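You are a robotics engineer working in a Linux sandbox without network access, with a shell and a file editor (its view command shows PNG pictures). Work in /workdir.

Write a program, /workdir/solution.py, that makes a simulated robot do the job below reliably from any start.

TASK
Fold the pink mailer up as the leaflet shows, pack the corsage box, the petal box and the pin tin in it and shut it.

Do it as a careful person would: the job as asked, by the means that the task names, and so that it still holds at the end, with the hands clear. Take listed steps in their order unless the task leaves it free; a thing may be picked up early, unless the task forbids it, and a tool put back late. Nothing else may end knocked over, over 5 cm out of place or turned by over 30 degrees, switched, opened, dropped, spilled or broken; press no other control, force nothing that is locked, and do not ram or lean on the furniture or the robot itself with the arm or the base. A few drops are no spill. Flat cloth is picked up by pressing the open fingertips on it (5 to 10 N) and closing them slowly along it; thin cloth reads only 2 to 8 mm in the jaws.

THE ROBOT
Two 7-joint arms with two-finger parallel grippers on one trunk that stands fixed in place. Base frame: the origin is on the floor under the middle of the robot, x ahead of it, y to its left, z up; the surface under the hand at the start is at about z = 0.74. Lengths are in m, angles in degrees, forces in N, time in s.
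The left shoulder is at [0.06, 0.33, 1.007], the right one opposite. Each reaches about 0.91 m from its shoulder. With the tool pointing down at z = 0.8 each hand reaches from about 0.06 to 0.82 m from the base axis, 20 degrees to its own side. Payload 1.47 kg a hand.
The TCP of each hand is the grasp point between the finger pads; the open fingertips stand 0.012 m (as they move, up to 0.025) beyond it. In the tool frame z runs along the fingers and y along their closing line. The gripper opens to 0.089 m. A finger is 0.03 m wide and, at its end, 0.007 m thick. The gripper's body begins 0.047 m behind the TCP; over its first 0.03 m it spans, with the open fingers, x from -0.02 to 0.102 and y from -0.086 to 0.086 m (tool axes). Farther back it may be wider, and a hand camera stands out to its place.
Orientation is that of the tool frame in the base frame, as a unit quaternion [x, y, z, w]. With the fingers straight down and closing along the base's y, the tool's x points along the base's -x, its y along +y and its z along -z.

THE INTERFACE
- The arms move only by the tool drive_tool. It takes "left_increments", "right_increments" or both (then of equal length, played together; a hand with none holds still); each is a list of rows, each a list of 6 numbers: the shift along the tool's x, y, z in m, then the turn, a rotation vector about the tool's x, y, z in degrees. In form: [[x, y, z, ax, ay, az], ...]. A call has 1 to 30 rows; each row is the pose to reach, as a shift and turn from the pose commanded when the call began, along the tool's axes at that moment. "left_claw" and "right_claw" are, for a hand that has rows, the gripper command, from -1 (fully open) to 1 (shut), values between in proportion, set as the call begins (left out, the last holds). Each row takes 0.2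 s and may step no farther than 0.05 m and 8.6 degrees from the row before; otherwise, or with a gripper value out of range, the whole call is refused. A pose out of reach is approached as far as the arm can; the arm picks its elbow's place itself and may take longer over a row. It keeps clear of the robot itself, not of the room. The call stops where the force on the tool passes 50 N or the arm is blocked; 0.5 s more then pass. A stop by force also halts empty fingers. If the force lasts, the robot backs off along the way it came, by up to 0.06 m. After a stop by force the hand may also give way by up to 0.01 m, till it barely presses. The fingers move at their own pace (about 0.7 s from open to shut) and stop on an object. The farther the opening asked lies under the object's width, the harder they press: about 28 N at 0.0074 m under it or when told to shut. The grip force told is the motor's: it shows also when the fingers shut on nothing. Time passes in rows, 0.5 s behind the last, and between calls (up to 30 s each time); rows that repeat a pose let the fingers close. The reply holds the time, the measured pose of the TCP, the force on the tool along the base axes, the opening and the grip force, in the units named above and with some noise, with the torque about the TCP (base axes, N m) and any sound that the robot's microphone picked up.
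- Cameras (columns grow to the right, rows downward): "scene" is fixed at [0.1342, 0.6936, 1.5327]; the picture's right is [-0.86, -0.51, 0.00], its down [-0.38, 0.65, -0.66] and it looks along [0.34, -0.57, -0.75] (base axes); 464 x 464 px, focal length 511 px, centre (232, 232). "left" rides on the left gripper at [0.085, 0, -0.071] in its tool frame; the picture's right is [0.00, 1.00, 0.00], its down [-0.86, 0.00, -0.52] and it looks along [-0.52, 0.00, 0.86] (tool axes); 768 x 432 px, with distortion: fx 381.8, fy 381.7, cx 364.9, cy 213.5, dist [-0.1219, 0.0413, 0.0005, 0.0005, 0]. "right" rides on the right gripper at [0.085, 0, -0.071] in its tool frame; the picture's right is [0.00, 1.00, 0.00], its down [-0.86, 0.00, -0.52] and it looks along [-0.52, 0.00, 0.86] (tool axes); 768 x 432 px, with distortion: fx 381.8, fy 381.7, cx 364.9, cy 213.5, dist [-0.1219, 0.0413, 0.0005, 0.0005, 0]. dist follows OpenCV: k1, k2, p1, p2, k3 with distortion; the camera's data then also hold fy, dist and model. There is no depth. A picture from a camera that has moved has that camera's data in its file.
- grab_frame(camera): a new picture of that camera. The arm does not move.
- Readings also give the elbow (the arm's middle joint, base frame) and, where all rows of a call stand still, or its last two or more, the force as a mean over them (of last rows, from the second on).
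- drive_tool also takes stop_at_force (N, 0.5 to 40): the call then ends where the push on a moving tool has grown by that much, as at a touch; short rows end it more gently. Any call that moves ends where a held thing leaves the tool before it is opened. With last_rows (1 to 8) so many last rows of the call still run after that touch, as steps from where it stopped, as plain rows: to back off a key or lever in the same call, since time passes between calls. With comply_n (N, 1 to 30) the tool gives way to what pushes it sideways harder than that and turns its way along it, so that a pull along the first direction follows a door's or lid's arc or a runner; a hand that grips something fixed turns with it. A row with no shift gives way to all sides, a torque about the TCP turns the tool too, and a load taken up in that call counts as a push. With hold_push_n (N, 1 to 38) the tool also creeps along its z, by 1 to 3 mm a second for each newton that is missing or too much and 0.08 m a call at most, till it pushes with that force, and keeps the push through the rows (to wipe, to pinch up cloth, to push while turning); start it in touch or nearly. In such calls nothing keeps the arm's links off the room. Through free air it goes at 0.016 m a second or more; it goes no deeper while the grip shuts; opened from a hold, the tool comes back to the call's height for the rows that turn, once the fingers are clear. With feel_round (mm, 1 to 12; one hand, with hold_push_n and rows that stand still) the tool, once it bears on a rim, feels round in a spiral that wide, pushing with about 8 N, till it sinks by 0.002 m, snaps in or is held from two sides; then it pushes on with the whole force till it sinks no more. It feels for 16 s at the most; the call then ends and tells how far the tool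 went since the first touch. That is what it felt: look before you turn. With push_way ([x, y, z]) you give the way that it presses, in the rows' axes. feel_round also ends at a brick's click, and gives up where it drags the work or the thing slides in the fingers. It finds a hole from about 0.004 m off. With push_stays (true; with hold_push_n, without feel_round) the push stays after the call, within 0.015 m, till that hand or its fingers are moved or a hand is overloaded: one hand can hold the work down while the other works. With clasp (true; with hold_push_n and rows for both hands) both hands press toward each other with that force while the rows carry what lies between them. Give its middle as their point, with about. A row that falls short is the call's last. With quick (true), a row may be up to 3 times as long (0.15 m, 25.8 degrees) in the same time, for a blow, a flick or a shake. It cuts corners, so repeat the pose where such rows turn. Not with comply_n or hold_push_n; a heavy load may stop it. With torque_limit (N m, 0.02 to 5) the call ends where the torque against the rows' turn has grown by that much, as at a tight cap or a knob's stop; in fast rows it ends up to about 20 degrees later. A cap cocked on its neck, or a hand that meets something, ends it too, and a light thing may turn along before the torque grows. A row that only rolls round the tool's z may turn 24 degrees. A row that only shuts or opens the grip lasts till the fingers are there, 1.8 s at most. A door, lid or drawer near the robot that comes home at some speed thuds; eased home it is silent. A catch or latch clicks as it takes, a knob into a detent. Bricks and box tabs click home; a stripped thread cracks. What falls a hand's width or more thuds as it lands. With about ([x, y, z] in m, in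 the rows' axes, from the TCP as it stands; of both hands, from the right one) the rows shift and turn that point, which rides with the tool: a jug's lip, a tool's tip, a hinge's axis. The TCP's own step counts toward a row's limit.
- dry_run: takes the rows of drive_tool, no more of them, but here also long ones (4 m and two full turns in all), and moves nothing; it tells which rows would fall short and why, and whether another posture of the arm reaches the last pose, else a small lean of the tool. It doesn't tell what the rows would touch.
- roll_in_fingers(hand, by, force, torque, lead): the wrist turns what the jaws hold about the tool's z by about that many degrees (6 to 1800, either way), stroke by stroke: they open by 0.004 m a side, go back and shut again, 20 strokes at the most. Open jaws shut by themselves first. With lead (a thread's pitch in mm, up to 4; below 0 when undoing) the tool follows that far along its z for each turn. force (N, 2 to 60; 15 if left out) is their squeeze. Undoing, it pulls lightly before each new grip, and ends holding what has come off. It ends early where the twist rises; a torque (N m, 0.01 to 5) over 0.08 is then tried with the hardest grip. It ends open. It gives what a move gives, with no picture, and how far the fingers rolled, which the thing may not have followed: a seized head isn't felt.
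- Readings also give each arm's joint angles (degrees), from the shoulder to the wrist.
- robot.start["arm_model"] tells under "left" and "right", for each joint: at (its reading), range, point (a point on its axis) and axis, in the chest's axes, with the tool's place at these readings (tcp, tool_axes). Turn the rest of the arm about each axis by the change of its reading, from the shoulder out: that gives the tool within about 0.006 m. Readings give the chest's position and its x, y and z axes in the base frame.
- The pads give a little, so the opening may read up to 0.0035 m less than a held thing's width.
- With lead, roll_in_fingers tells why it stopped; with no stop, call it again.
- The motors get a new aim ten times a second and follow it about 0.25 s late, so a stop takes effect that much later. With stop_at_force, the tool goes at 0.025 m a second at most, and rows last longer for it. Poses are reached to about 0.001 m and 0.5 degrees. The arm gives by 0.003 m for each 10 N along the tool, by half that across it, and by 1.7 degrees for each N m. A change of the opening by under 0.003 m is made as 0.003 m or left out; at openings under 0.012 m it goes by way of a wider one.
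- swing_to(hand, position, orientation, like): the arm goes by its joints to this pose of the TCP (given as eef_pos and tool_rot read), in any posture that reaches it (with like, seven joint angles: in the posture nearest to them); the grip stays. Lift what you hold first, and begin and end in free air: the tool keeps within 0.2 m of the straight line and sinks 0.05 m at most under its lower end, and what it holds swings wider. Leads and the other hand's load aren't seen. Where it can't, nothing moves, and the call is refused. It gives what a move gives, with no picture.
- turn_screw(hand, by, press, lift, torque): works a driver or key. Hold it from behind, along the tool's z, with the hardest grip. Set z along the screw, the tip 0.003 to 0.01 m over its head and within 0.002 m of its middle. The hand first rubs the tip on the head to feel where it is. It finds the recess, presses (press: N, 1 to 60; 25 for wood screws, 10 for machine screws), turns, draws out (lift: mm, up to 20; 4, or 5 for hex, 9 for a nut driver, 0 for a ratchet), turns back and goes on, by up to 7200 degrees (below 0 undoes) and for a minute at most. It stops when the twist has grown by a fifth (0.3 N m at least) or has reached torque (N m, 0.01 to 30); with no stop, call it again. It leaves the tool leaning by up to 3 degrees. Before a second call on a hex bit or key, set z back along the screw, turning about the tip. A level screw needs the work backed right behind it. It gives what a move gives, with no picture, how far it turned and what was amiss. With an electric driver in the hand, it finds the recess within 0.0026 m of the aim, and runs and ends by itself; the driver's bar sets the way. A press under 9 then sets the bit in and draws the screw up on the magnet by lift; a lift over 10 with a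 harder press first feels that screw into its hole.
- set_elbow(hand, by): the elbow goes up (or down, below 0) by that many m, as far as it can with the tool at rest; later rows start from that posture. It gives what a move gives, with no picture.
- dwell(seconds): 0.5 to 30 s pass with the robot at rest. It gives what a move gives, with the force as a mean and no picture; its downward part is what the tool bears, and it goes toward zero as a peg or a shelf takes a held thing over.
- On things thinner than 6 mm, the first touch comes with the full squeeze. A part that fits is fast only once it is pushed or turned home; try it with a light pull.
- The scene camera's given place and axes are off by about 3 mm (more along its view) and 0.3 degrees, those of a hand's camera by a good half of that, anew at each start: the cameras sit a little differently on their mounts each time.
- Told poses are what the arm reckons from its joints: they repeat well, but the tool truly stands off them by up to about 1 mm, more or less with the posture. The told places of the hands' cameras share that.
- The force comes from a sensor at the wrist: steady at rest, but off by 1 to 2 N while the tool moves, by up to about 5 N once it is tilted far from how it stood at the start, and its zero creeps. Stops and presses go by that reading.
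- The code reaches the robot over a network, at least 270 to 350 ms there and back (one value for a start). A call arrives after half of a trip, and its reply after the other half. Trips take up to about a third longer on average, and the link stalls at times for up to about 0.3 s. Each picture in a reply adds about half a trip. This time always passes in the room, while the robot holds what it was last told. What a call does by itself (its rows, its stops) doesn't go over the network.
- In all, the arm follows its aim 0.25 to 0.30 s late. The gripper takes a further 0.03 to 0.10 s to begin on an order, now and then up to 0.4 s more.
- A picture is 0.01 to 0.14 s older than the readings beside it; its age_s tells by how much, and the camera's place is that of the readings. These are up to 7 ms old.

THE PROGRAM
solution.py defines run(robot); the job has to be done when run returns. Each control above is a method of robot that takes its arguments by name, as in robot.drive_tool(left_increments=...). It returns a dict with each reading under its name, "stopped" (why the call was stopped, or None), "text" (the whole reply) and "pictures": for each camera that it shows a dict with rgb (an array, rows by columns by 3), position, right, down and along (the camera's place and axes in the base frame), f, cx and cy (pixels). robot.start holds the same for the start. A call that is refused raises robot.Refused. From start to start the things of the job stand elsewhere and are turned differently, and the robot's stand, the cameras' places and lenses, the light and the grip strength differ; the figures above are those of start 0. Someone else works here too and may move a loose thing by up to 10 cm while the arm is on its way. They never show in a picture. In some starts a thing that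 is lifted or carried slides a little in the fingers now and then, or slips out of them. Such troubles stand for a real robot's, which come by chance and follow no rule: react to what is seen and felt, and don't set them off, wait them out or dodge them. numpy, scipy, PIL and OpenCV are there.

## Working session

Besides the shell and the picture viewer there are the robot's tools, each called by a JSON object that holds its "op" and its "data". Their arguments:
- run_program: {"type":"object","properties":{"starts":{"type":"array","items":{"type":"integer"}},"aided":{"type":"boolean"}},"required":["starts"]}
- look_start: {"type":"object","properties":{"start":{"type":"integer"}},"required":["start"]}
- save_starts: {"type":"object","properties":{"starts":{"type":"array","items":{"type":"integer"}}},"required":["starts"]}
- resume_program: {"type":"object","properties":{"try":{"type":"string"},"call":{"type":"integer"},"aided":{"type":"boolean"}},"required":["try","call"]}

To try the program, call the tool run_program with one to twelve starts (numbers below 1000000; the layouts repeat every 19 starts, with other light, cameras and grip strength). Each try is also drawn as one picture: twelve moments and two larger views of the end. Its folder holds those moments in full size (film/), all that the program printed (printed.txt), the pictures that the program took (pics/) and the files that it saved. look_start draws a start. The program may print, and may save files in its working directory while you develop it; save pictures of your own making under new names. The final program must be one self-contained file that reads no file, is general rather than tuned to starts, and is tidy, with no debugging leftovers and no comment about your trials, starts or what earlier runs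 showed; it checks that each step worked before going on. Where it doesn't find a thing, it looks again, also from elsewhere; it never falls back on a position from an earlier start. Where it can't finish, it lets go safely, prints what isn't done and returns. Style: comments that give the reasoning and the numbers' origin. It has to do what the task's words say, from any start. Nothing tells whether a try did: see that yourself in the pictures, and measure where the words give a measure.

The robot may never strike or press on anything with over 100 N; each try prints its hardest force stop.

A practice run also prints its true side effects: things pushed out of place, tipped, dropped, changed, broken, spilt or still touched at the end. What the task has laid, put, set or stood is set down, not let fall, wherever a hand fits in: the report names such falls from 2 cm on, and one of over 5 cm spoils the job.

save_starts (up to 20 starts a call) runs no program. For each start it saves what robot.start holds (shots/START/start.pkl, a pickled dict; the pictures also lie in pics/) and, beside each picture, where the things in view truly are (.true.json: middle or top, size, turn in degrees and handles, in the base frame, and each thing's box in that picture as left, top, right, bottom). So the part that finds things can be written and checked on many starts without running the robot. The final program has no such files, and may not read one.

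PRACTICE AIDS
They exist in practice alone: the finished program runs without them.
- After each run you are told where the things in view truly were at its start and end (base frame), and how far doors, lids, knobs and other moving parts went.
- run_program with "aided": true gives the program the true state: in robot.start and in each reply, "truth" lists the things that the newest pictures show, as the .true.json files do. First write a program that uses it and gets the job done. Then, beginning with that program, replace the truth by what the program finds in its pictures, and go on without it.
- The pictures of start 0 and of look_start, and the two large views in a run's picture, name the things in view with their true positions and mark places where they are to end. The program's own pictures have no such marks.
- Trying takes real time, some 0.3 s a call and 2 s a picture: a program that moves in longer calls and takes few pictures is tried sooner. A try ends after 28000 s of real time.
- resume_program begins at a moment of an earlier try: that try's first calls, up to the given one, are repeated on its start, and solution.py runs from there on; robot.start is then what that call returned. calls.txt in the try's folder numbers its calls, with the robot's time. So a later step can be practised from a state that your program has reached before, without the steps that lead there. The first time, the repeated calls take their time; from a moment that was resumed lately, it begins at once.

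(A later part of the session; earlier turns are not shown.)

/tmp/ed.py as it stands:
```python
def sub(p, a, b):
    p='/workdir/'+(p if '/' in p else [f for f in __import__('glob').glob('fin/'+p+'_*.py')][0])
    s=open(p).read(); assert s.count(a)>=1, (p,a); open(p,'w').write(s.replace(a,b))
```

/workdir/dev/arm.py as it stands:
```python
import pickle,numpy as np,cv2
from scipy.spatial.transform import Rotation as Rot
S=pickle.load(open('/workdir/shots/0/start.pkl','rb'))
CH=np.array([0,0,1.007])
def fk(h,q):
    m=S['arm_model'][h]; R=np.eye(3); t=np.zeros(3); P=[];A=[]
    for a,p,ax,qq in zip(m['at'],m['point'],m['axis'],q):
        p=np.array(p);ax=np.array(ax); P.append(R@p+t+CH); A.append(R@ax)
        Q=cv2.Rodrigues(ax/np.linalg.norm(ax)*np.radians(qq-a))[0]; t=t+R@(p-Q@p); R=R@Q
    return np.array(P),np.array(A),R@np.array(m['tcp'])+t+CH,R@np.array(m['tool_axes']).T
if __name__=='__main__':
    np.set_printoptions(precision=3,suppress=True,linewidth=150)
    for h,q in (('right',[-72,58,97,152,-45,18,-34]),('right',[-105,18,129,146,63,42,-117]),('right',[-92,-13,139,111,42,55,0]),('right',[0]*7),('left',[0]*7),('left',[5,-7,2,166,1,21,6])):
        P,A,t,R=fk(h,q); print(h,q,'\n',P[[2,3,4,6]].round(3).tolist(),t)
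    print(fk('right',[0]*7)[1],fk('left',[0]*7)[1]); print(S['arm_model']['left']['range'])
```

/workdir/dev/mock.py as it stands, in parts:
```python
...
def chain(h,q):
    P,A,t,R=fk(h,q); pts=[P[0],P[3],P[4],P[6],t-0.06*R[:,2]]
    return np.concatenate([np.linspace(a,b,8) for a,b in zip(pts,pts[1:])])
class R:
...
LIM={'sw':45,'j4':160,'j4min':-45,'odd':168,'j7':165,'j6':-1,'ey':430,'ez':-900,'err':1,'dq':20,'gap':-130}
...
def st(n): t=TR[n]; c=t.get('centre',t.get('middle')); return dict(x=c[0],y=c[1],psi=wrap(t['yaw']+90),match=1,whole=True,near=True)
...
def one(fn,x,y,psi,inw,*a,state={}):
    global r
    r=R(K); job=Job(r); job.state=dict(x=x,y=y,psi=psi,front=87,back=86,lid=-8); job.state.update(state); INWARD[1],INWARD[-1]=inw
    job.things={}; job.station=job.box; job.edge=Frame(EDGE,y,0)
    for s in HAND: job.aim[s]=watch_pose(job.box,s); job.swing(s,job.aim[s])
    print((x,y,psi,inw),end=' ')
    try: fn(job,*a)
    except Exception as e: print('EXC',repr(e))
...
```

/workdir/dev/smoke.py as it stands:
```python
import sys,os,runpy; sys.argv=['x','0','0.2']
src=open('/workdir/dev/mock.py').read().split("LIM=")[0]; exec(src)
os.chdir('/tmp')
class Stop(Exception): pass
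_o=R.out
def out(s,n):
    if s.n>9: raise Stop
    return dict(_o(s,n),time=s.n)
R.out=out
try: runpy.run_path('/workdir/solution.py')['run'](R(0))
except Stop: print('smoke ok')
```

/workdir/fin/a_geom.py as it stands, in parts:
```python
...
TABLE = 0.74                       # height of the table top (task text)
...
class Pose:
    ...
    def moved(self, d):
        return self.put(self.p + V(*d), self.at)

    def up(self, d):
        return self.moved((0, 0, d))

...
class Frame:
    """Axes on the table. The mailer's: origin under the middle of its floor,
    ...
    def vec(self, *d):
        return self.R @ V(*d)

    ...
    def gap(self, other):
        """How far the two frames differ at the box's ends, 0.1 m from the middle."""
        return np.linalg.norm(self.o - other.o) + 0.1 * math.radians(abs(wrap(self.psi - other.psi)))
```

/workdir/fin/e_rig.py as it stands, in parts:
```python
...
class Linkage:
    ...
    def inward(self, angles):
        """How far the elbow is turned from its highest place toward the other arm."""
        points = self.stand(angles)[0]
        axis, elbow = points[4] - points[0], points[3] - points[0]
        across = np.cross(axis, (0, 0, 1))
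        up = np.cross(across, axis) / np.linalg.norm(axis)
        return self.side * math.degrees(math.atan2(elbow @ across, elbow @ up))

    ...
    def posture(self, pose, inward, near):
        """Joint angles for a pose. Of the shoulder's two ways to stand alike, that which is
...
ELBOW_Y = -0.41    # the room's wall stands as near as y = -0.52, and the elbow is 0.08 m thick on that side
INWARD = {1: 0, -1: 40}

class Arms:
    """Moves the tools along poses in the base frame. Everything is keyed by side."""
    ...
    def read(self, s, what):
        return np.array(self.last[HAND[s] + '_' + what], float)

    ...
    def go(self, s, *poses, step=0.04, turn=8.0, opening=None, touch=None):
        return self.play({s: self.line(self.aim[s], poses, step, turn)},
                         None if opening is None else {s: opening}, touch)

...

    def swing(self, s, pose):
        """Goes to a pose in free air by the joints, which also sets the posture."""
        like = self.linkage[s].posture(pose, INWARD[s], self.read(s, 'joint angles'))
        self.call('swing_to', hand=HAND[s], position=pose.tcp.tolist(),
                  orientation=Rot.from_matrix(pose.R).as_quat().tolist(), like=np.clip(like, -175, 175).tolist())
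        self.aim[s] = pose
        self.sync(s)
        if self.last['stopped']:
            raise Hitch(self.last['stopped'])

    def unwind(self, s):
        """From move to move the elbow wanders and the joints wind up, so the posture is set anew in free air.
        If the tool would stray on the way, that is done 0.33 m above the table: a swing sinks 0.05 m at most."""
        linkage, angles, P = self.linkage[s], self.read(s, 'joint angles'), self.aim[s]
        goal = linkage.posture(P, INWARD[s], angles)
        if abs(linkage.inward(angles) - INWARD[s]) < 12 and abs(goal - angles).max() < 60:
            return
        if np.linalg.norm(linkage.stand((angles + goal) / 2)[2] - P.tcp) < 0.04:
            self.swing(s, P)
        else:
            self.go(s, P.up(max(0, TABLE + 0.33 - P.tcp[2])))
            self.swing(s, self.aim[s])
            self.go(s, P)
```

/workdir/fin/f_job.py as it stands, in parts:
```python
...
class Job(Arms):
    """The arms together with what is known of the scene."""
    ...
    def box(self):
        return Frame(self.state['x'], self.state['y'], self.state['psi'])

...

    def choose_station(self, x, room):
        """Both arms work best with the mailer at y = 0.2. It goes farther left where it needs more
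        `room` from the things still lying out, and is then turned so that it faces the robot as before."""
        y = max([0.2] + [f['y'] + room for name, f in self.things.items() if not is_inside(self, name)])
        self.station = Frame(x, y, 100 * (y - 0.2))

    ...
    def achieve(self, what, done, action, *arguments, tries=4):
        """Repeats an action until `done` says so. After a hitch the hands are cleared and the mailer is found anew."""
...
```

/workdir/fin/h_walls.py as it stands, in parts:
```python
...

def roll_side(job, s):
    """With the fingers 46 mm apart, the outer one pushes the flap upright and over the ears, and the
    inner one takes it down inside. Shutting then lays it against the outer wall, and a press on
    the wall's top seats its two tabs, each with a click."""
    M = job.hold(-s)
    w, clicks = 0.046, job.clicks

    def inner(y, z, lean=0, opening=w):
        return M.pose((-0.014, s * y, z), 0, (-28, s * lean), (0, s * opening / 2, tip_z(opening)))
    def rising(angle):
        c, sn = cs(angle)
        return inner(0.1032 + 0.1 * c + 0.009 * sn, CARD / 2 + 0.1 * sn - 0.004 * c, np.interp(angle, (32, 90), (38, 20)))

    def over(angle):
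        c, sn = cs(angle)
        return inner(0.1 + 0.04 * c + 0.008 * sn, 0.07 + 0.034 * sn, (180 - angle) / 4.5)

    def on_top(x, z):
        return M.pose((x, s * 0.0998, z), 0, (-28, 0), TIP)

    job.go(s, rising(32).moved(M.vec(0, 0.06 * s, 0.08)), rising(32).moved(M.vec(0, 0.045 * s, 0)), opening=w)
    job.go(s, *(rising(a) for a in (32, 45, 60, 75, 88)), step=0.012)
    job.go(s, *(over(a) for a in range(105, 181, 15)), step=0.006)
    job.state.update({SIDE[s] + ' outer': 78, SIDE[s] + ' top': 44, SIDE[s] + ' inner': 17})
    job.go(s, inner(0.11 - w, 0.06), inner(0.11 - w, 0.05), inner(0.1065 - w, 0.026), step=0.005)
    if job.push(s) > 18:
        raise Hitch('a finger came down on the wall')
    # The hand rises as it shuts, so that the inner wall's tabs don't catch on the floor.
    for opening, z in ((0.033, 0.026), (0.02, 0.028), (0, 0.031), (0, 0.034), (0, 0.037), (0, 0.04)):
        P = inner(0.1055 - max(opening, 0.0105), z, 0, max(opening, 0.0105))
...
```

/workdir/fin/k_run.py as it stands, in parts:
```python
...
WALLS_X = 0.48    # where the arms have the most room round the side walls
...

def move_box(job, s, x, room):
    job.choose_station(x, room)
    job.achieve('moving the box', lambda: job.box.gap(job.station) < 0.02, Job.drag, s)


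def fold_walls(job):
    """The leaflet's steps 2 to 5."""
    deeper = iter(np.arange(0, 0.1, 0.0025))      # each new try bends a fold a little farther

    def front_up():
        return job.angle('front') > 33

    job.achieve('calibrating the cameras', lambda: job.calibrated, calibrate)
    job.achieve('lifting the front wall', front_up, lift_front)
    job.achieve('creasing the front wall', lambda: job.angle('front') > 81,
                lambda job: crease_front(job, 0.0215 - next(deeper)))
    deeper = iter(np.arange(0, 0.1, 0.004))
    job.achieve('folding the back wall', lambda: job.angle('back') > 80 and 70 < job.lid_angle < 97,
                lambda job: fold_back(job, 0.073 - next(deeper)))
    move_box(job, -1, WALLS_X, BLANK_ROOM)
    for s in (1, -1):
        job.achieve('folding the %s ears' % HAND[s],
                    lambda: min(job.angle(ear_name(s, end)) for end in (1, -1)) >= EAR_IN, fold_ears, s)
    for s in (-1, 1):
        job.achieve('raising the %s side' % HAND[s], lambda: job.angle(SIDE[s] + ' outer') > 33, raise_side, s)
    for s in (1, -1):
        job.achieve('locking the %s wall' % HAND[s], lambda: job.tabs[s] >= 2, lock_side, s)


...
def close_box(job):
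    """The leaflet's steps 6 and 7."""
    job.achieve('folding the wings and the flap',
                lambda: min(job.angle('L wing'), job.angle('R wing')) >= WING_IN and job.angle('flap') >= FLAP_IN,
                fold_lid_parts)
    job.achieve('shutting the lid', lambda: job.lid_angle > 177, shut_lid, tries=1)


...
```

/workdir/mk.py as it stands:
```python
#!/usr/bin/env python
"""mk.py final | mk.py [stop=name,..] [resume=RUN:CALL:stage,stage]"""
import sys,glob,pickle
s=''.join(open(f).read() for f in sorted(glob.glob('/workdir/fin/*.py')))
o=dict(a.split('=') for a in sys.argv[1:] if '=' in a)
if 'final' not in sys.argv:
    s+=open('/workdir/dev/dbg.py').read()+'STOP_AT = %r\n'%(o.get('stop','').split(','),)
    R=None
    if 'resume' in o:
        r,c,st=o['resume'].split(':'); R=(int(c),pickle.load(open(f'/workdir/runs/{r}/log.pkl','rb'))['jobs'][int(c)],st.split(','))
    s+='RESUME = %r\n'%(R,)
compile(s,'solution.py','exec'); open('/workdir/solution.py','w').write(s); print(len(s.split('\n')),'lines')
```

```bash
cd /workdir && python - <<'E'
exec(open('/tmp/ed.py').read())
sub('e','''    def swing(self, s, pose):
        """Goes to a pose in free air by the joints, which also sets the posture."""
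        like = self.linkage[s].posture(pose, INWARD[s], self.read(s, 'joint angles'))
''','''    def swing(self, s, pose, inward=None):
        """Goes to a pose in free air by the joints, which also sets the posture."""
        like = self.linkage[s].posture(pose, INWARD[s] if inward is None else inward, self.read(s, 'joint angles'))
''')
sub('e','''    def unwind(self, s):''','''    def unwind(self, s, inward=None):''')
sub('e','''        goal = linkage.posture(P, INWARD[s], angles)
        if abs(linkage.inward(angles) - INWARD[s]) < 12 and''','''        inward = INWARD[s] if inward is None else inward
        goal = linkage.posture(P, inward, angles)
        if abs(linkage.inward(angles) - inward) < 12 and''')
sub('e','''            self.swing(s, P)
        else:
            self.go(s, P.up(max(0, TABLE + 0.33 - P.tcp[2])))
            self.swing(s, self.aim[s])''','''            self.swing(s, P, inward)
        else:
            self.go(s, P.up(max(0, TABLE + 0.33 - P.tcp[2])))
            self.swing(s, self.aim[s], inward)''')
sub('h','''    job.go(s, rising(32).moved(M.vec(0, 0.06 * s, 0.08)), rising(32).moved(M.vec(0, 0.045 * s, 0)), opening=w)
    job.go(s, *(rising''','''    job.go(s, rising(32).moved(M.vec(0, 0.06 * s, 0.08)), opening=w)
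    job.unwind(s, ROLL_IN[s])
    job.go(s, rising(32).moved(M.vec(0, 0.045 * s, 0)))
    job.go(s, *(rising''')
sub('h','''def roll_side(job, s):''','''ROLL_IN = {1: 35, -1: 40}


def roll_side(job, s):''')
E
cat > /tmp/s2.py <<'E'
import sys; sys.argv=['m','8','-lib']
exec(open('/workdir/dev/mock.py').read())
LIM['sw']=10; LIM['j6']=-60; LIM['gap']=-200
for y,psi in ((0.2,0),(0.32,0)):
    for i in (-50,-40,-30,-20,10,20,30,40):
      ROLL_IN[1]=i; print(i,end=' ')
      one(roll_side,0.48,y,psi,(0,35),1)
E
python /tmp/s2.py | sed 's/r\.[a-z0-9]*=[-0-9]* *//g' | cut -c1-150
```

```text
-50 (0.48, 0.2, 0, (0, 35)) roll_side1      26 153 l.sw=179 l.j4=166 l.odd=186 l.j7=181 l.j6=-136 l.ez=809 l.err=148 l.dq=60 gap=174
-40 (0.48, 0.2, 0, (0, 35)) roll_side1      26 153 l.sw=180 l.j4=165 l.odd=184 l.j7=182 l.j6=-134 l.ez=809 l.err=155 l.dq=60 gap=173
-30 (0.48, 0.2, 0, (0, 35)) roll_side1      26 153 l.sw=180 l.j4=165 l.odd=184 l.j7=182 l.j6=-134 l.ez=809 l.err=155 l.dq=60 gap=173
-20 (0.48, 0.2, 0, (0, 35)) roll_side1      26 153 l.sw=180 l.j4=165 l.odd=184 l.j7=182 l.j6=-134 l.ez=809 l.err=155 l.dq=60 gap=173
10 (0.48, 0.2, 0, (0, 35)) roll_side1      23 143 l.sw=180 l.j4=165 l.odd=184 l.j7=182 l.j6=-134 l.ez=809 l.err=155 l.dq=60 gap=173
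20 (0.48, 0.2, 0, (0, 35)) roll_side1      24 143 l.sw=180 l.j4=165 l.odd=184 l.j7=182 l.j6=-134 l.ez=809 l.err=155 l.dq=60 gap=173
30 (0.48, 0.2, 0, (0, 35)) roll_side1      24 145 l.sw=52 l.j6=34 gap=168
40 (0.48, 0.2, 0, (0, 35)) roll_side1      26 153 l.sw=67 l.j6=48 gap=153
-50 (0.48, 0.32, 0, (0, 35)) roll_side1      26 153 l.sw=70 l.j4=164 l.j6=-18 l.err=3 l.dq=40 gap=174
-40 (0.48, 0.32, 0, (0, 35)) roll_side1      26 153 l.sw=59 l.j4=164 l.j6=-18 l.err=2 l.dq=41 gap=174
-30 (0.48, 0.32, 0, (0, 35)) roll_side1      26 153 l.sw=45 l.j4=163 l.j6=-18 l.dq=41 gap=174
-20 (0.48, 0.32, 0, (0, 35)) roll_side1      22 135 l.sw=34 l.j6=15 gap=174
10 (0.48, 0.32, 0, (0, 35)) roll_side1      20 135 l.j6=-0 l.dq=28 gap=174
20 (0.48, 0.32, 0, (0, 35)) roll_side1      22 135 l.sw=23 l.j4=161 l.j6=-2 l.dq=38 gap=174
30 (0.48, 0.32, 0, (0, 35)) roll_side1      22 135 l.sw=33 l.j4=162 l.j6=-19 l.err=1 l.dq=44 gap=174
40 (0.48, 0.32, 0, (0, 35)) roll_side1      22 135 l.sw=55 l.j6=49 gap=131
```

```bash
cd /workdir && cat > /tmp/s2.py <<'E'
import sys; sys.argv=['m','8','-lib','-v']
exec(open('/workdir/dev/mock.py').read())
LIM['sw']=1; LIM['j6']=-60; LIM['gap']=-100
for i in (-40,20):
      ROLL_IN[1]=i; print(i,end=' ')
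      one(roll_side,0.48,0.2,0,(0,35),1)
E
python /tmp/s2.py | sed 's/r\.[a-z0-9]*=[-0-9]* *//g' | grep "roll_side\|swing\|unwind" | sed 's/\] \[[^]]*\]/]/' | awk '!/1335|1338|1341|1343|1344|1345/' | cut -c1-120
```

```text
-40     1 SWING swing 784 [-38, 15, 0, 111, 40, 94, -140] 
    2 SWING swing 784 [-38, 15, 0, 111, 40, 94, -140] 
    4 SWING swing 784 [-38, 15, 0, 111, 40, 94, -140] 
    9 d roll_side 1324 [-36, 6, -6, 135, 57, 62, -80] 
    10 d unwind 802 [-37, -11, -7, 121, 46, 81, -56] l.sw=2
    11 SWING swing 784 [36, -36, -65, 124, 15, 64, -32] l.sw=40
    12 d unwind 804 [58, -37, -96, 139, 16, 40, -51] l.sw=39 l.j6=40
    13 d roll_side 1326 [71, -44, -111, 141, 14, 28, -56] l.sw=40 l.j6=28
    14 d roll_side 1327 [55, -26, -66, 162, 22, 6, -35] l.sw=41 l.j4=162 l.j6=6
    15 d roll_side 1328 [-26, -8, 38, 165, 10, -6, 2] l.sw=23 l.j4=165 l.j6=-6
    16 d roll_side 1330 [-119, -9, 125, 164, -12, -18, 21] l.sw=8 l.j4=165 l.j6=-18 l.dq=22
    17 d roll_side 1336 [-120, -9, 124, 165, -13, -18, 20] l.sw=7 l.j4=165 l.j6=-18
    18 d roll_side 1336 [-120, -8, 123, 165, -13, -17, 19] l.sw=6 l.j4=165 l.j6=-17
    19 d roll_side 1336 [-118, -6, 121, 165, -12, -17, 17] l.sw=5 l.j4=165 l.j6=-17
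    20 d roll_side 1339 [-130, -12, 131, 164, -21, -21, 25] l.sw=9 l.j4=165 l.j6=-21
    21 d roll_side 1342 [-105, 1, 129, 151, 102, -10, -82] l.sw=9 l.j4=165 l.j6=-21 l.err=37 l.dq=60
    24 d roll_side 1346 [-67, 12, 87, 138, 122, -24, -113] l.sw=13 l.j6=-24 l.dq=24
    26 d unwind 802 [-31, 110, 184, 105, 120, -131, -182] l.sw=179 l.odd=184 l.j7=182 l.j6=-131 l.ez=895 l.err=133
    27 SWING swing 784 [-40, 9, 0, 100, 41, 108, -130] 
    28 d unwind 804 [-39, 15, 0, 111, 40, 94, -140] 
roll_side1      26 153 l.sw=180 l.j4=165 l.odd=184 l.j7=182 l.j6=-134 l.ez=809 l.err=155 l.dq=60 
20     1 SWING swing 784 [-38, 15, 0, 111, 40, 94, -140] 
    2 SWING swing 784 [-38, 15, 0, 111, 40, 94, -140] 
    4 SWING swing 784 [-38, 15, 0, 111, 40, 94, -140] 
    9 d roll_side 1324 [-36, 6, -6, 135, 57, 62, -80] 
    10 SWING swing 784 [29, 20, -75, 133, 69, 77, -87] l.sw=20
    11 d roll_side 1326 [19, 32, -62, 134, 81, 78, -98] l.sw=28
    12 d roll_side 1327 [44, -18, -50, 158, 54, 13, -59] l.sw=27 l.j6=13
    13 d roll_side 1328 [-26, -8, 41, 164, 21, -6, -6] l.sw=13 l.j4=164 l.j6=-6
    14 d roll_side 1330 [-119, -9, 125, 164, -12, -18, 20] l.sw=8 l.j4=165 l.j6=-18 l.dq=23
    15 d roll_side 1336 [-120, -9, 125, 165, -12, -18, 20] l.sw=7 l.j4=165 l.j6=-18
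    16 d roll_side 1336 [-120, -7, 123, 165, -13, -17, 18] l.sw=6 l.j4=165 l.j6=-17
    17 d roll_side 1336 [-119, -6, 121, 165, -12, -17, 16] l.sw=5 l.j4=165 l.j6=-17
    18 d roll_side 1339 [-130, -12, 131, 164, -21, -21, 25] l.sw=9 l.j4=165 l.j6=-21
    19 d roll_side 1342 [-105, 1, 129, 151, 102, -10, -82] l.sw=9 l.j4=165 l.j6=-21 l.err=37 l.dq=60
    22 d roll_side 1346 [-67, 12, 87, 138, 122, -24, -113] l.sw=13 l.j6=-24 l.dq=24
    24 d unwind 802 [-31, 110, 184, 105, 120, -131, -182] l.sw=179 l.odd=184 l.j7=182 l.j6=-131 l.ez=895 l.err=133
    25 SWING swing 784 [-40, 9, 0, 100, 41, 108, -130] 
    26 d unwind 804 [-39, 15, 0, 111, 40, 94, -140] 
roll_side1      24 143 l.sw=180 l.j4=165 l.odd=184 l.j7=182 l.j6=-134 l.ez=809 l.err=155 l.dq=60 
```

```bash
cd /workdir && cat > /tmp/s2.py <<'E'
import sys; sys.argv=['m','8','-lib']
exec(open('/workdir/dev/mock.py').read())
LIM['sw']=90; LIM['j6']=-10; ROLL_IN[1]=45
for y,psi,x in ((0.2,0,.48),(0.26,0,.48),(0.26,4,.48),(0.32,0,.48),(0.32,4,.48),(0.32,6,.46),(0.32,12,.45)):
    for fn,s in ((fold_ears,1),(fold_ears,-1),(square_back,1),(roll_side,1),(roll_side,-1)):
      one(fn,x,y,psi,(0,40),s)
E
python /tmp/s2.py | awk 'NF>9' | cut -c1-150
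```

```text
(0.48, 0.2, 0, (0, 40)) fold_ears1      18 109 l.j4=168 l.j7=170 l.j6=-1
(0.48, 0.2, 0, (0, 40)) fold_ears-1     17 109 r.sw=106 r.j7=170
(0.48, 0.26, 0, (0, 40)) fold_ears1      18 109 l.j4=167 l.j4min=40 l.j7=170 l.j6=1
(0.48, 0.26, 0, (0, 40)) fold_ears-1     17 109 r.sw=90 r.j7=169
(0.48, 0.26, 4, (0, 40)) fold_ears1      18 109 l.j4=169 l.j7=170 l.j6=-1
(0.48, 0.26, 4, (0, 40)) fold_ears-1     17 109 r.sw=97 r.j7=170
(0.48, 0.32, 0, (0, 40)) fold_ears1      20 117 l.sw=180 l.j4min=-120 l.j7=169 l.ez=711 l.err=29 l.dq=29
(0.48, 0.32, 4, (0, 40)) fold_ears1      20 117 l.sw=180 l.j4min=-122 l.j7=166 l.ez=710 l.err=10 l.dq=30
(0.48, 0.32, 4, (0, 40)) fold_ears-1     16 109 r.j4min=25 r.j7=168
(0.46, 0.32, 6, (0, 40)) fold_ears1      20 117 l.j4=170 l.j7=170 l.j6=1
(0.46, 0.32, 6, (0, 40)) fold_ears-1     16 109 r.j4min=34 r.j7=169
(0.46, 0.32, 6, (0, 40)) roll_side1      24 145 l.j4=162 gap=76
(0.45, 0.32, 12, (0, 40)) fold_ears1      20 117 l.j4=174 l.j7=170 l.j6=-3
(0.45, 0.32, 12, (0, 40)) fold_ears-1     23 117 r.sw=123 r.j4min=-72 r.odd=172 r.ey=450 r.err=37 r.dq=30
(0.45, 0.32, 12, (0, 40)) roll_side1      24 145 l.j4=165 gap=90
```

```bash
cd /workdir && python - <<'E'
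exec(open('/tmp/ed.py').read())
sub('f','''    def choose_station(self, x, room):
        """Both arms work best with the mailer at y = 0.2. It goes farther left where it needs more
        `room` from the things still lying out, and is then turned so that it faces the robot as before."""
''','''    def choose_station(self, x, room, turn=0):
        """Both arms work best with the mailer at y = 0.2. It goes farther left where it
        needs more `room` from the things still lying out, turning by `turn` degrees a metre."""
''')
sub('f','Frame(x, y, 100 * (y - 0.2))','Frame(x, y, turn * (y - 0.2))')
sub('k','''def move_box(job, s, x, room):
    job.choose_station(x, room)
    job.achieve('moving the box', lambda: job.box.gap(job.station) < 0.02, Job.drag, s)''','''def move_box(job, s, *station):
    job.choose_station(*station)
    job.achieve('moving the box', lambda: job.box.gap(job.station) < 0.015, Job.drag, s)''')
sub('k','''    move_box(job, -1, WALLS_X, BLANK_ROOM)
    for s in (1, -1):
''','''    for s, turn in ((1, 100), (-1, 0)):           # farther left, the box must turn for the left wrist to get round
        move_box(job, -s, WALLS_X, BLANK_ROOM, turn)
''')
sub('k','shut_lid, tries=1)','shut_lid)')
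sub('h','''ROLL_IN = {1: 35, -1: 40}


''','')
sub('h','job.unwind(s, ROLL_IN[s])','job.unwind(s, 45)         # with the elbow high, the forearm would line up with the leaning tool')
sub('e','INWARD = {1: 0, -1: 40}','INWARD = {1: 0, -1: 40}    # the right arm reaches across; its elbow turned in keeps its wrist bent')
E
for k in 0 8 6 4; do echo == $k; timeout 200 python dev/mock.py $k | sed 's/[lr]\.sw=[0-8]\?[0-9] \?\b//g' | awk 'NF>3'; done
```

```text
== 0
calibrate        7  69 l.j4=162 
lift_front      16 119 r.odd=172 r.dq=23
fold_back0.     27 130 l.j7=172 l.ez=891 
fold_ears1      17 106 l.j4=168 l.j7=170 l.j6=-1
fold_ears-1     20 117 r.sw=106 r.j7=170
packco          12 100 r.j7=166
packpe          12 111 r.j7=168
fold_lid_parts  43 203 r.odd=172 r.dq=22
The mailer is folded, packed and shut.
268 calls 1779 rows 63 pics 19 extra
== 8
calibrate        7  77 l.j4=171 l.j7=170 
lift_front      15 119 l.j4=160 r.odd=172 r.j6=-15 r.ez=866
crease_fron0.    6  72 gap=117
fold_back0.     26 130 l.ez=889 
fold_ears1      18 106 l.j4=169 l.j7=170 l.j6=-1 
fold_ears-1     17 106 r.j7=167
roll_side1      19 132 gap=67 
packco          12  80 r.j7=167
packpe          12  83 r.j7=166
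fold_lid_parts  39 196 r.odd=171 r.err=16 r.dq=28
The mailer is folded, packed and shut.
266 calls 1757 rows 65 pics 15 extra
== 6
calibrate        7  81 l.j7=171 
lift_front      14 116 r.j6=-6 r.ez=891
fold_back0.     26 130 l.j7=170 l.ez=891 
fold_ears1      17 105 l.j4=169 l.j7=170 l.j6=-2 
fold_ears-1     19 117 r.sw=101 r.j7=170
roll_side1      19 132 gap=105 
packco          12  79 r.j7=167
packpe          12  81 r.j7=167 r.err=1
fold_lid_parts  39 195 r.odd=171 r.dq=21
The mailer is folded, packed and shut.
255 calls 1719 rows 63 pics 12 extra
== 4
calibrate       14 163 l.j7=166 
lift_front      14 116 r.j6=-13 r.ez=891
fold_back0.     27 130 l.j4min=42 l.ez=889 
fold_ears1      17 105 l.j4=166 l.j7=170 l.j6=-1
fold_ears-1     20 117 r.sw=106 r.j7=170
packco          12  83 r.j7=167
packpe          12  85 r.j7=166
fold_lid_parts  39 195 r.odd=171
The mailer is folded, packed and shut.
261 calls 1794 rows 65 pics 17 extra
```

```bash
cd /workdir && cat > /tmp/s2.py <<'E'
import sys; sys.argv=['m','8','-lib']
exec(open('/workdir/dev/mock.py').read())
LIM['sw']=10; LIM['j6']=-60; LIM['gap']=-200
_u=Arms.unwind
def uw(self,s,inward=None): _u(self,s,None if inward is None else I)
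Arms.unwind=uw
_n=R.note
def note(s,k,v,f=min):
    if k=='gap' and v<s.st.get(k,1e9):
        a,b=(chain(h,s.q[h]) for h in s.q); d=np.linalg.norm(a[:,None]-b,axis=2); i,j=np.unravel_index(d.argmin(),d.shape); s.w=(i/8,j/8,a[i].round(2),b[j].round(2))
    _n(s,k,v,f)
R.note=note
for y in (0.2,0.26,0.32):
  for I,ri in ((45,40),(45,10),(38,40),(38,10)):
      print(I,end=' '); one(roll_side,0.48,y,0,(0,ri),1); print('     ',r.w)
E
python /tmp/s2.py | sed 's/r\.[a-z0-9]*=[-0-9]* *//g' | cut -c1-150
```

```text
45 (0.48, 0.2, 0, (0, 40)) roll_side1      26 153 l.sw=73 l.j6=54 gap=140
      (np.float64(0.875), np.float64(1.125), array([0.05, 0.06, 1.13]), array([ 0.1 , -0.07,  1.15]))
45 (0.48, 0.2, 0, (0, 10)) roll_side1      26 153 l.sw=73 l.j6=54 gap=174
      (np.float64(3.875), np.float64(3.875), array([0.43, 0.28, 0.84]), array([0.42, 0.11, 0.84]))
38 (0.48, 0.2, 0, (0, 40)) roll_side1      26 153 l.sw=64 l.j6=46 gap=141
      (np.float64(0.875), np.float64(1.125), array([0.04, 0.06, 1.13]), array([ 0.1 , -0.07,  1.15]))
38 (0.48, 0.2, 0, (0, 10)) roll_side1      26 153 l.sw=64 l.j6=46 gap=174
      (np.float64(3.875), np.float64(3.875), array([0.43, 0.28, 0.84]), array([0.42, 0.11, 0.84]))
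45 (0.48, 0.26, 0, (0, 40)) roll_side1      24 145 l.sw=73 l.j6=59 gap=99
      (np.float64(0.875), np.float64(1.25), array([0.09, 0.05, 1.1 ]), array([ 0.15, -0.03,  1.11]))
45 (0.48, 0.26, 0, (0, 10)) roll_side1      24 145 l.sw=73 l.j6=59 gap=165
      (np.float64(0.875), np.float64(1.375), array([0.13, 0.08, 1.15]), array([ 0.24, -0.05,  1.12]))
38 (0.48, 0.26, 0, (0, 40)) roll_side1      24 145 l.sw=66 l.j6=53 gap=105
      (np.float64(0.875), np.float64(1.25), array([0.09, 0.06, 1.12]), array([ 0.15, -0.03,  1.11]))
38 (0.48, 0.26, 0, (0, 10)) roll_side1      24 145 l.sw=66 l.j6=53 gap=172
      (np.float64(1.625), np.float64(1.875), array([0.25, 0.21, 1.03]), array([0.34, 0.07, 1.  ]))
45 (0.48, 0.32, 0, (0, 40)) roll_side1      24 145 l.sw=69 gap=71
      (np.float64(0.875), np.float64(1.375), array([0.15, 0.06, 1.1 ]), array([0.2 , 0.02, 1.08]))
45 (0.48, 0.32, 0, (0, 10)) roll_side1      24 145 l.sw=69 gap=120
      (np.float64(0.875), np.float64(1.375), array([0.15, 0.06, 1.1 ]), array([ 0.24, -0.01,  1.1 ]))
38 (0.48, 0.32, 0, (0, 40)) roll_side1      22 135 l.sw=51 l.j6=46 gap=148
      (np.float64(0.875), np.float64(1.375), array([0.16, 0.11, 1.18]), array([0.2 , 0.02, 1.08]))
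38 (0.48, 0.32, 0, (0, 10)) roll_side1      22 135 l.sw=51 l.j6=46 gap=172
      (np.float64(1.625), np.float64(1.875), array([0.28, 0.26, 1.06]), array([0.34, 0.12, 0.99]))
```

```bash
cd /workdir && python - <<'E'
exec(open('/tmp/ed.py').read())
sub('h','job.unwind(s, 45) ','job.unwind(s, 38) ')
E
python mk.py && python dev/smoke.py | tail -3; cat dev/dbg.py; cat tr.sh
```

```text
1815 lines
fit #14 q=0.88 n=311 0.415 0.199 10.5
fit #20 q=0.88 n=311 0.415 0.199 10.5
Stopped: the blank or the table's edge was not found. Not done: finding the things, folding the mailer, packing, shutting the mailer.


# ======== development only
import pickle, sys, traceback
LOG = {'views': [], 'fits': [], 'calls': []}
NAMES = {'front wall': 'front', 'back wall': 'back', 'lid': 'lid', 'tuck flap': 'flap'}
for _s, _n in (('left', 'L'), ('right', 'R')):
    for _a, _b in (('front ear', 'front ear'), ('back ear', 'back ear'), ('outer wall', 'outer'), ('wall top', 'top'), ('inner wall', 'inner'), ('lid wing', 'wing')): NAMES[_s + ' ' + _a] = _n + ' ' + _b
class Spy:
    def __init__(self, robot): self.r, self.start, self.Refused, self.T, self.n, self.t = robot, robot.start, robot.Refused, {}, 0, 0
    def __getattr__(self, name):
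        def f(**kw):
            r = getattr(self.r, name)(**kw); self.n += 1; self.t = r.get('time', self.t)
            for t in r.get('truth', []):
                k = t['name'].replace('pink mailer ', '')
                if k == 'pink mailer': self.T.update(x=t['centre'][0], y=t['centre'][1], psi=wrap(t['yaw'] + 90), tilt=t['tilt'])
                elif k in NAMES and 'now' in t: self.T[NAMES[k]] = t['now']
                elif k in ITEMS: self.T[k] = (*t['centre'], t['yaw'], t['tilt'])
            if name != 'grab_frame':
                LOG['calls'].append((self.n, name, kw, {k: v for k, v in r.items() if k not in ('pictures', 'truth')}))
                fr = [x for x in traceback.extract_stack() if x.name not in ('f', 'call', 'play', 'go', 'both', '<module>', 'wrapped', '<lambda>', 'grip', 'release', 'rows_clear_of_wall')][-1]
                line = '#%d t=%.0f %s:%d' % (self.n, self.t, fr.name, fr.lineno)
                for h in ('left', 'right'):
                    p = V(*r[h + '_eef_pos']); p = Frame(self.T['x'], self.T['y'], self.T['psi']).local(p) if 'x' in self.T else p
                    line += ' | %s %s F%s w%.1f' % (h[0], np.round(p * 1000).astype(int).tolist(), np.round(r[h + '_force']).astype(int).tolist(), r[h + '_opening'] * 1000)
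                line += ' | ' + ' '.join('%s=%.0f' % (short(k), v) for k, v in self.T.items() if k in PANELS and abs(v) > 1.5)
                line += ' | q %s %s' % tuple(np.round(r[h + '_joint angles']).astype(int).tolist() for h in ('left', 'right')) + ' ey%.0f' % (1000 * r['right_elbow'][1]) + (' ' + name.upper() if name != 'drive_tool' else '')
                notes = [l for l in r['text'].split('\n') if l.strip() and 'joints allow' not in l and not l.startswith(('left_', 'right_', 'time', 'chest', 'truth', 'stops so far')) and 'as much as was asked' not in l]
                with open('trace.txt', 'a') as o: o.write(line + ''.join('\n   >> ' + l for l in notes) + '\n')
                for l in notes[:2]: print('  #%d %s: %s' % (self.n, fr.name, l[:110]))
            return r
        return f
def short(k): return ''.join(w[0] for w in k.split()).upper() if ' ' in k else k
_view, _find, _calibrate = Job.view, find_mailer, calibrate
def view(self, camera, reply=None):
    v = _view(self, camera, reply); v.tag = (self.robot.n if reply is None else 0, camera)
    LOG['views'].append(dict(tag=v.tag, mount=self.mounts[camera].copy(), wood=v.wood_colour, hands=[(self.pose(s).tcp, self.pose(s).R, self.opening(s)) for s in HAND]))
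    return v
Job.view = view
def find_mailer(views, state, spread, sweeps=()):
    sw = [k for c in sweeps for k in c[0]]
    fit = s, e, share, count = _find(views, state, spread, sweeps); T = SPY.T
    LOG['fits'].append(dict(tags=[v.tag for v in views], state=dict(state), spread=spread, sweeps=sweeps, fit=(dict(s), e, share, count), truth=dict(T)))
    line = 'fit #%d q=%.2f n=%d' % (SPY.n, share, count)
    if 'x' in T:
        line += ' err %.1f %.1f %.1f' % (1e3 * (s['x'] - T['x']), 1e3 * (s['y'] - T['y']), s['psi'] - T['psi'])
        line += ''.join(' %s %.0f/%.0f' % (short(k), s.get(k, 0), T[k]) for k in PANELS if k in T and (abs(s.get(k, 0) - T[k]) > 3 or k in sw))
    else: line += ' %.3f %.3f %.1f' % (s['x'], s['y'], s['psi']) + ''.join(' %s %.0f' % (short(k), s[k]) for k in sw)
    print(line); return fit
def logged(fn):
    def wrapped(job, *a):
        print('== %s%s #%d t=%.0f' % (fn.__name__, a if a else '', SPY.n, SPY.t))
        LOG.setdefault('jobs', {})[SPY.n] = pickle.dumps({k: v for k, v in vars(job).items() if k not in ('robot', 'last', 'aim', 'edge', 'linkage', 'station')} | {'edge': job.edge and (*job.edge.o[:2], job.edge.psi), 'station': job.station and (*job.station.o[:2], job.station.psi), 'az': {s: job.aim[s].az for s in HAND}})
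        if fn.__name__ in STOP_AT: raise GiveUp('stop for the test')
        r = fn(job, *a)
        if fn.__name__ == 'calibrate': print('  mounts', *[np.round(job.mounts[h] * (1e3, 1e3, 1e3, 1, 1, 1), 1) for h in HAND.values()], 'edge', np.round(job.edge.o[:2], 4), round(job.edge.psi, 1), 'err', [round(float(job.state[k] - SPY.T.get(k, 0)), 4) for k in ('x', 'y', 'psi')])
        if fn.__name__ == 'pack': print('  things', [(n[:3], np.round(job.box.local(V(f['x'], f['y'], 0))[:2] * 1000).tolist(), n in SPY.T and np.round(Frame(SPY.T['x'], SPY.T['y'], SPY.T['psi']).local(SPY.T[n][:3]) * 1000).tolist()) for n, f in job.things.items()])
        return r
    return wrapped
for _n in 'survey calibrate lift_front crease_front fold_back fold_ears raise_side square_back roll_side pack hunt fold_lid_parts shut_lid tuck_flap'.split(): globals()[_n] = logged(globals()[_n])
_run = run
def run(robot):
    global SPY
    SPY = Spy(robot)
    try:
        if RESUME:
            job = Job(SPY); d = pickle.loads(RESUME[1]); SPY.n = RESUME[0]
            az = d.pop('az'); e = d.pop('edge'); st = d.pop('station', (0.44, 0.2, 0)); job.station = st and Frame(*st); vars(job).update(d); job.locked |= {k for k in PANELS if all(job.tabs.values()) and k not in ('floor', 'lid', 'flap', 'L wing', 'R wing')}; job.state.update(dict.fromkeys(job.locked, 90)); job.edge = Frame(*e)
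            for s in HAND: job.aim[s].az = az[s]; job.sync(s)
            try:
                for st in RESUME[2]: globals()[st](job)
                print('done')
            except (GiveUp, Hitch) as e: print('Stopped', e)
        else: _run(SPY)
    finally: pickle.dump(LOG, open('log.pkl', 'wb'))
#!/bin/bash
# tr.sh RUN FROM TO [q]
awk -v a=$2 -v b=$3 '/^#/{n=substr($1,2)+0} n>=a&&n<=b' runs/$1/trace.txt | if [ -z "$4" ]; then sed -E 's/\| q .*//; s/ (LFE|LBE|RFE|RBE|LO|RO|LT|RT|LI|RI)=(8[5-9]|9[0-5])//g'; else sed -E 's/\| [^|]*\| q/| q/'; fi | cut -c1-200
```

{"op": "run_program", "data": {"starts": [0,8], "aided": true}}

```text
start 0: the program ran to its end; ended at 786 s after 369 calls; force stops 0; side effects: none; picture: runs/051_start0/film.png
truly, at the start (base frame, m): pink mailer middle [0.419, 0.2, 0.741], turned -79.0 degrees; corsage box middle [0.517, -0.177, 0.756], turned -90.0 degrees; pink mailer inside top [0.423, 0.201, 0.743], turned -79.0 degrees; petal box middle [0.432, -0.177, 0.755], turned -90.0 degrees; pin tin middle [0.347, -0.177, 0.754], turned -90.0 degrees; order board middle [0.432, -0.177, 0.743], turned -90.0 degrees; pink mailer front wall middle [0.328, 0.183, 0.741], turned to 0.0 degrees (shut 90.0, open 0.0); pink mailer back wall middle [0.511, 0.217, 0.741], turned to -0.0 degrees (shut 90.0, open 0.0); pink mailer left outer wall middle [0.394, 0.333, 0.741], turned to 0.0 degrees (shut 90.0, open 0.0); pink mailer left front ear middle [0.306, 0.309, 0.741], turned to -0.0 degrees (shut 90.0, open 0.0); pink mailer right outer wall middle [0.444, 0.067, 0.741], turned to 0.0 degrees (shut 90.0, open 0.0); pink mailer left back ear middle [0.486, 0.342, 0.741], turned to 0.0 degrees (shut 90.0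, open 0.0); pink mailer left wall top middle [0.388, 0.367, 0.741], turned to 0.0 degrees (shut 90.0, open 0.0); pink mailer right front ear middle [0.352, 0.058, 0.741], turned to -0.0 degrees (shut 90.0, open 0.0); pink mailer right back ear middle [0.533, 0.092, 0.741], turned to 0.0 degrees (shut 90.0, open 0.0); pink mailer right wall top middle [0.45, 0.033, 0.741], turned to 0.0 degrees (shut 90.0, open 0.0)
truly, at the end (base frame, m): pink mailer left wall top middle [0.435, 0.311, 0.805], turned to 86.5 degrees (shut 90.0, open 0.0); pink mailer left outer wall middle [0.435, 0.314, 0.773], turned to 89.6 degrees (shut 90.0, open 0.0); pink mailer left inner wall middle [0.435, 0.307, 0.774], turned to 92.8 degrees (shut 90.0, open 0.0); pink mailer lid middle [0.443, 0.211, 0.802], turned to 91.5 degrees (shut 90.0, open 0.0); pink mailer right wall top middle [0.449, 0.111, 0.805], turned to 84.6 degrees (shut 90.0, open 0.0); pink mailer back wall middle [0.503, 0.215, 0.773], turned to 90.7 degrees (shut 90.0, open 0.0); pink mailer right outer wall middle [0.449, 0.107, 0.773], turned to 89.6 degrees (shut 90.0, open 0.0); pink mailer tuck flap middle [0.383, 0.207, 0.772], turned to 88.1 degrees (shut 90.0, open 0.0); pink mailer front wall middle [0.38, 0.206, 0.773], turned to 89.7 degrees (shut 90.0, open 0.0); pink mailer right inner wall middle [0.449, 0.114, 0.774], turned to 94.7 degrees (shut 90.0, open 0.0); pink mailer right lid wing middle [0.449, 0.124, 0.779], turned to 103.2 degrees (shut 90.0, open 0.0); order board middle [0.432, -0.177, 0.743], turned -90.0 degrees
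truly, parts that move: pink mailer front wall turns from 90 (shut) to 0 (open) degrees: 0 at the start, 0 to 160.4 on the way, 89.7 at the end; pink mailer back wall turns from 90 (shut) to 0 (open) degrees: -0 at the start, -0 to 163.4 on the way, 90.7 at the end; pink mailer left outer wall turns from 90 (shut) to 0 (open) degrees: 0 at the start, 0 to 90.4 on the way, 89.6 at the end; pink mailer left front ear turns from 90 (shut) to 0 (open) degrees: -0 at the start, -75.1 to 165.6 on the way, 89.5 at the end; pink mailer right outer wall turns from 90 (shut) to 0 (open) degrees: 0 at the start, -0.7 to 90.4 on the way, 89.6 at the end; pink mailer left back ear turns from 90 (shut) to 0 (open) degrees: 0 at the start, -78.8 to 161 on the way, 89.6 at the end; pink mailer left wall top turns from 90 (shut) to 0 (open) degrees: 0 at the start, 0 to 98.9 on the way, 86.5 at the end; pink mailer right front ear turns from 90 (shut) to 0 (open) degrees: -0 at the start, -75.1 to 165.3 on the way, 89.5 at the end
1.6 0.8 0.4 LFE 81/90 LBE 83/84
== fold_ears(-1,) #144 t=288
fit #149 q=0.86 n=299 err -0.4 -0.6 -0.3 LFE 82/90
fit #166 q=0.96 n=165 err 0.9 0.4 -0.4 LFE 82/90 RFE 74/87 RBE 80/81
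== raise_side(-1,) #166 t=337
fit #176 q=0.92 n=179 err 1.9 0.4 -0.7 LFE 82/89 RFE 74/87 RBE 81/90 RO 44/90
== raise_side(1,) #176 t=361
fit #182 q=0.76 n=275 err 0.7 -0.5 0.3 RFE 74/87
fit #194 q=0.79 n=159 err 1.9 -0.5 1.5 LBE 85/90 LO 44/90 RFE 74/86
== square_back(1,) #194 t=396
fit #201 q=0.85 n=144 err 1.4 -0.6 1.3 LO 44/90 RFE 74/87 RBE 80/84 RO 44/41
== roll_side(1,) #201 t=410
  #217 roll_side: heard: click, click
fit #224 q=0.79 n=128 err -1.2 0.0 0.8 LT 90/86 RFE 74/87 RO 44/41
== roll_side(-1,) #224 t=465
fit #230 q=0.81 n=250 err 0.9 0.5 0.1 LT 90/86 RFE 74/87
  #246 roll_side: heard: click, click
fit #251 q=0.73 n=126 err 1.9 0.6 -1.4 LT 90/86 RT 90/84 RI 90/95
== pack('corsage box',) #255 t=532
fit #264 q=0.94 n=147 err -1.4 -0.4 0.4 LT 90/86 RT 90/84 RI 90/95
fit #271 q=0.84 n=289 err 0.2 -0.9 0.7 LT 90/86 RT 90/84 RI 90/95
  things [('pet', [-15.0, -381.0], [-10.0, -377.0, 15.0]), ('pin', [-101.0, -380.0], [-95.0, -377.0, 14.0])]
== pack('corsage box',) #271 t=563
== hunt('corsage box',) #272 t=566
fit #276 q=0.84 n=292 err -0.3 -0.8 0.6 LT 90/86 RT 90/84 RI 90/95
  things [('pet', [-14.0, -382.0], [-10.0, -377.0, 15.0]), ('pin', [-100.0, -380.0], [-95.0, -377.0, 14.0]), ('cor', [5.0, -47.0], [-3.0, -47.0, 13.0])]
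== pack('petal box',) #277 t=575
fit #286 q=0.95 n=148 err -1.2 -0.5 0.5 LT 90/86 RT 90/84 RI 90/95
fit #293 q=0.83 n=291 err 0.0 -0.9 0.6 LT 90/86 RT 90/84 RI 90/95
  things [('pin', [-100.0, -380.0], [-95.0, -377.0, 14.0]), ('cor', [4.0, -47.0], [-3.0, -47.0, 13.0]), ('pet', [0.0, 53.0], [1.0, 53.0, 12.0])]
== pack('pin tin',) #293 t=606
fit #302 q=0.94 n=146 err -1.1 -0.5 0.5 LT 90/86 RT 90/84 RI 90/95
fit #309 q=0.84 n=295 err -0.4 -0.2 1.1 LT 90/86 RT 90/84 RI 90/95
  things [('cor', [3.0, -45.0], [-2.0, -47.0, 13.0]), ('pet', [1.0, 54.0], [0.0, 53.0, 12.0]), ('pin', [-8.0, 7.0], [-10.0, 5.0, 11.0])]
== fold_lid_parts #309 t=640
fit #314 q=0.93 n=292 err -1.1 0.1 1.0 LT 90/86 RT 90/84 RI 90/95
  #346 fold_lid_parts: right hand out of reach, approached as far as the arm can: row 1
fit #352 q=0.91 n=472 err -0.9 -0.6 0.8 flap 83/77 LT 90/86 LW 92/84 RT 90/84 RI 90/95 RW 103/104
== shut_lid #352 t=727
== tuck_flap #352 t=727
fit #369 q=0.92 n=413 err -0.9 -0.1 0.4 lid 90/92 flap 89/88 LT 90/86 RT 90/85 RI 90/95
The mailer is folded, packed and shut.

start 8: the program ran to its end; ended at 74 s after 47 calls; force stops 0; side effects: none; picture: runs/051_start8/film.png
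truly, at the start (base frame, m): pink mailer middle [0.438, 0.255, 0.741], turned -103.0 degrees; corsage box middle [0.511, 0.004, 0.756], turned 34.0 degrees; pink mailer inside top [0.442, 0.254, 0.743], turned -103.0 degrees; petal box middle [0.559, -0.066, 0.755], turned 34.0 degrees; pin tin middle [0.607, -0.136, 0.754], turned 34.0 degrees; order board middle [0.559, -0.066, 0.743], turned 34.0 degrees; pink mailer front wall middle [0.347, 0.276, 0.741], turned to 0.0 degrees (shut 90.0, open 0.0); pink mailer left outer wall middle [0.468, 0.387, 0.741], turned to 0.0 degrees (shut 90.0, open 0.0); pink mailer left front ear middle [0.377, 0.4, 0.741], turned to -0.0 degrees (shut 90.0, open 0.0); pink mailer right inner wall middle [0.392, 0.056, 0.741], turned to 0.0 degrees (shut 90.0, open 0.0); pink mailer left wall top middle [0.476, 0.421, 0.741], turned to 0.0 degrees (shut 90.0, open 0.0); pink mailer back wall middle [0.529, 0.234, 0.741], turned to -0.0 degrees (shut 90.0, open 0.0); pink mailer right wall top middle [0.4, 0.089, 0.741], turned to 0.0 degrees (shut 90.0, open 0.0); pink mailer left back ear middle [0.556, 0.359, 0.741], turned to 0.0 degrees (shut 90.0, open 0.0); pink mailer right back ear middle [0.499, 0.11, 0.741], turned to 0.0 degrees (shut 90.0, open 0.0); pink mailer left inner wall middle [0.483, 0.454, 0.741], turned to 0.0 degrees (shut 90.0, open 0.0)
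truly, at the end (base frame, m): pink mailer middle [0.347, 0.318, 0.741], turned -91.0 degrees; corsage box middle [0.511, 0.004, 0.756], turned 34.0 degrees; pink mailer inside top [0.351, 0.318, 0.743], turned -91.0 degrees; petal box middle [0.559, -0.066, 0.755], turned 34.0 degrees; pin tin middle [0.607, -0.136, 0.754], turned 34.0 degrees; pink mailer right front ear middle [0.254, 0.192, 0.742], turned to 0.0 degrees (shut 90.0, open 0.0); pink mailer front wall middle [0.254, 0.319, 0.742], turned to 0.0 degrees (shut 90.0, open 0.0); pink mailer right outer wall middle [0.346, 0.183, 0.742], turned to 0.0 degrees (shut 90.0, open 0.0); pink mailer right wall top middle [0.346, 0.148, 0.742], turned to 0.4 degrees (shut 90.0, open 0.0); pink mailer right inner wall middle [0.345, 0.114, 0.742], turned to -0.0 degrees (shut 90.0, open 0.0); pink mailer left front ear middle [0.257, 0.446, 0.742], turned to 0.0 degrees (shut 90.0, open 0.0); pink mailer right back ear middle [0.438, 0.19, 0.742], turned to 0.0 degrees (shut 90.0, open 0.0); pink mailer back wall middle [0.44, 0.317, 0.741], turned to -0.0 degrees (shut 90.0, open 0.0); pink mailer left outer wall middle [0.348, 0.453, 0.741], turned to -0.0 degrees (shut 90.0, open 0.0); pink mailer left wall top middle [0.349, 0.488, 0.742], turned to 0.4 degrees (shut 90.0, open 0.0); pink mailer left back ear middle [0.44, 0.445, 0.742], turned to 0.0 degrees (shut 90.0, open 0.0)
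truly, parts that move: pink mailer front wall turns from 90 (shut) to 0 (open) degrees: 0 at the start, 0 to 0.1 on the way, 0 at the end; pink mailer left outer wall turns from 90 (shut) to 0 (open) degrees: 0 at the start, 0 to 0 on the way, -0 at the end; pink mailer left front ear turns from 90 (shut) to 0 (open) degrees: -0 at the start, -0 to -0 on the way, 0 at the end; pink mailer right inner wall turns from 90 (shut) to 0 (open) degrees: 0 at the start, 0 to 0 on the way, -0 at the end; pink mailer left wall top turns from 90 (shut) to 0 (open) degrees: 0 at the start, 0 to 0.4 on the way, 0.4 at the end; pink mailer back wall turns from 90 (shut) to 0 (open) degrees: -0 at the start, -0 to -0 on the way, -0 at the end; pink mailer right wall top turns from 90 (shut) to 0 (open) degrees: 0 at the start, 0 to 0.4 on the way, 0.4 at the end; pink mailer left back ear turns from 90 (shut) to 0 (open) degrees: 0 at the start, 0 to 0 on the way, 0 at the end
== survey #0 t=0
fit #8 q=0.78 n=298 err -3.8 -1.1 0.0
== calibrate #8 t=12
fit #11 q=0.78 n=283 err -3.6 -1.2 -0.0
fit #18 q=0.77 n=283 err -3.0 -0.4 -0.4
fit #23 q=0.73 n=273 err -3.6 -0.7 0.3
  mounts [-0.9 -1.3 -1.   0.1  0.1 -0.5] [ 0.4 -0.3  1.2  0.1  0.2 -0.2] edge [0.2113 0.3173] 0.1 err [-0.0002, -0.001, 0.7772]
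== lift_front #31 t=50
  #32 lift_front: right hand out of reach, approached as far as the arm can: row 14 (row 14: the arm would meet the other arm; s
  #33 lift_front: right hand out of reach, approached as far as the arm can: row 3 (row 3: the arm would meet the robot's body; 
lifting the front wall: out of reach, approached as far as the arm can: row 3 (row 3: the arm would meet the robot's body; short by 0.02 m and 0.0 degrees); looking again
  #37 clear: right hand out of reach, approached as far as the arm can: row 2 (row 2: the arm would meet the other arm; sho
  #38 clear: right hand out of reach, approached as far as the arm can: row 1 (row 1: the arm would meet the other arm; sho
  #42 unwind: right hand out of reach, approached as far as the arm can: row 1 (row 1: the arm would meet the other arm; sho
Stopped: out of reach, approached as far as the arm can: row 1 (row 1: the arm would meet the other arm; short by 0.037 m and 0.0 degrees). Not done: folding the mailer, packing, shutting the mailer.
  #46 clear: right hand out of reach, approached as far as the arm can: row 1 (row 1: the arm would meet the other arm; sho
  #47 clear: right hand out of reach, approached as far as the arm can: row 1 (row 1: the arm would meet the other arm; sho
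```

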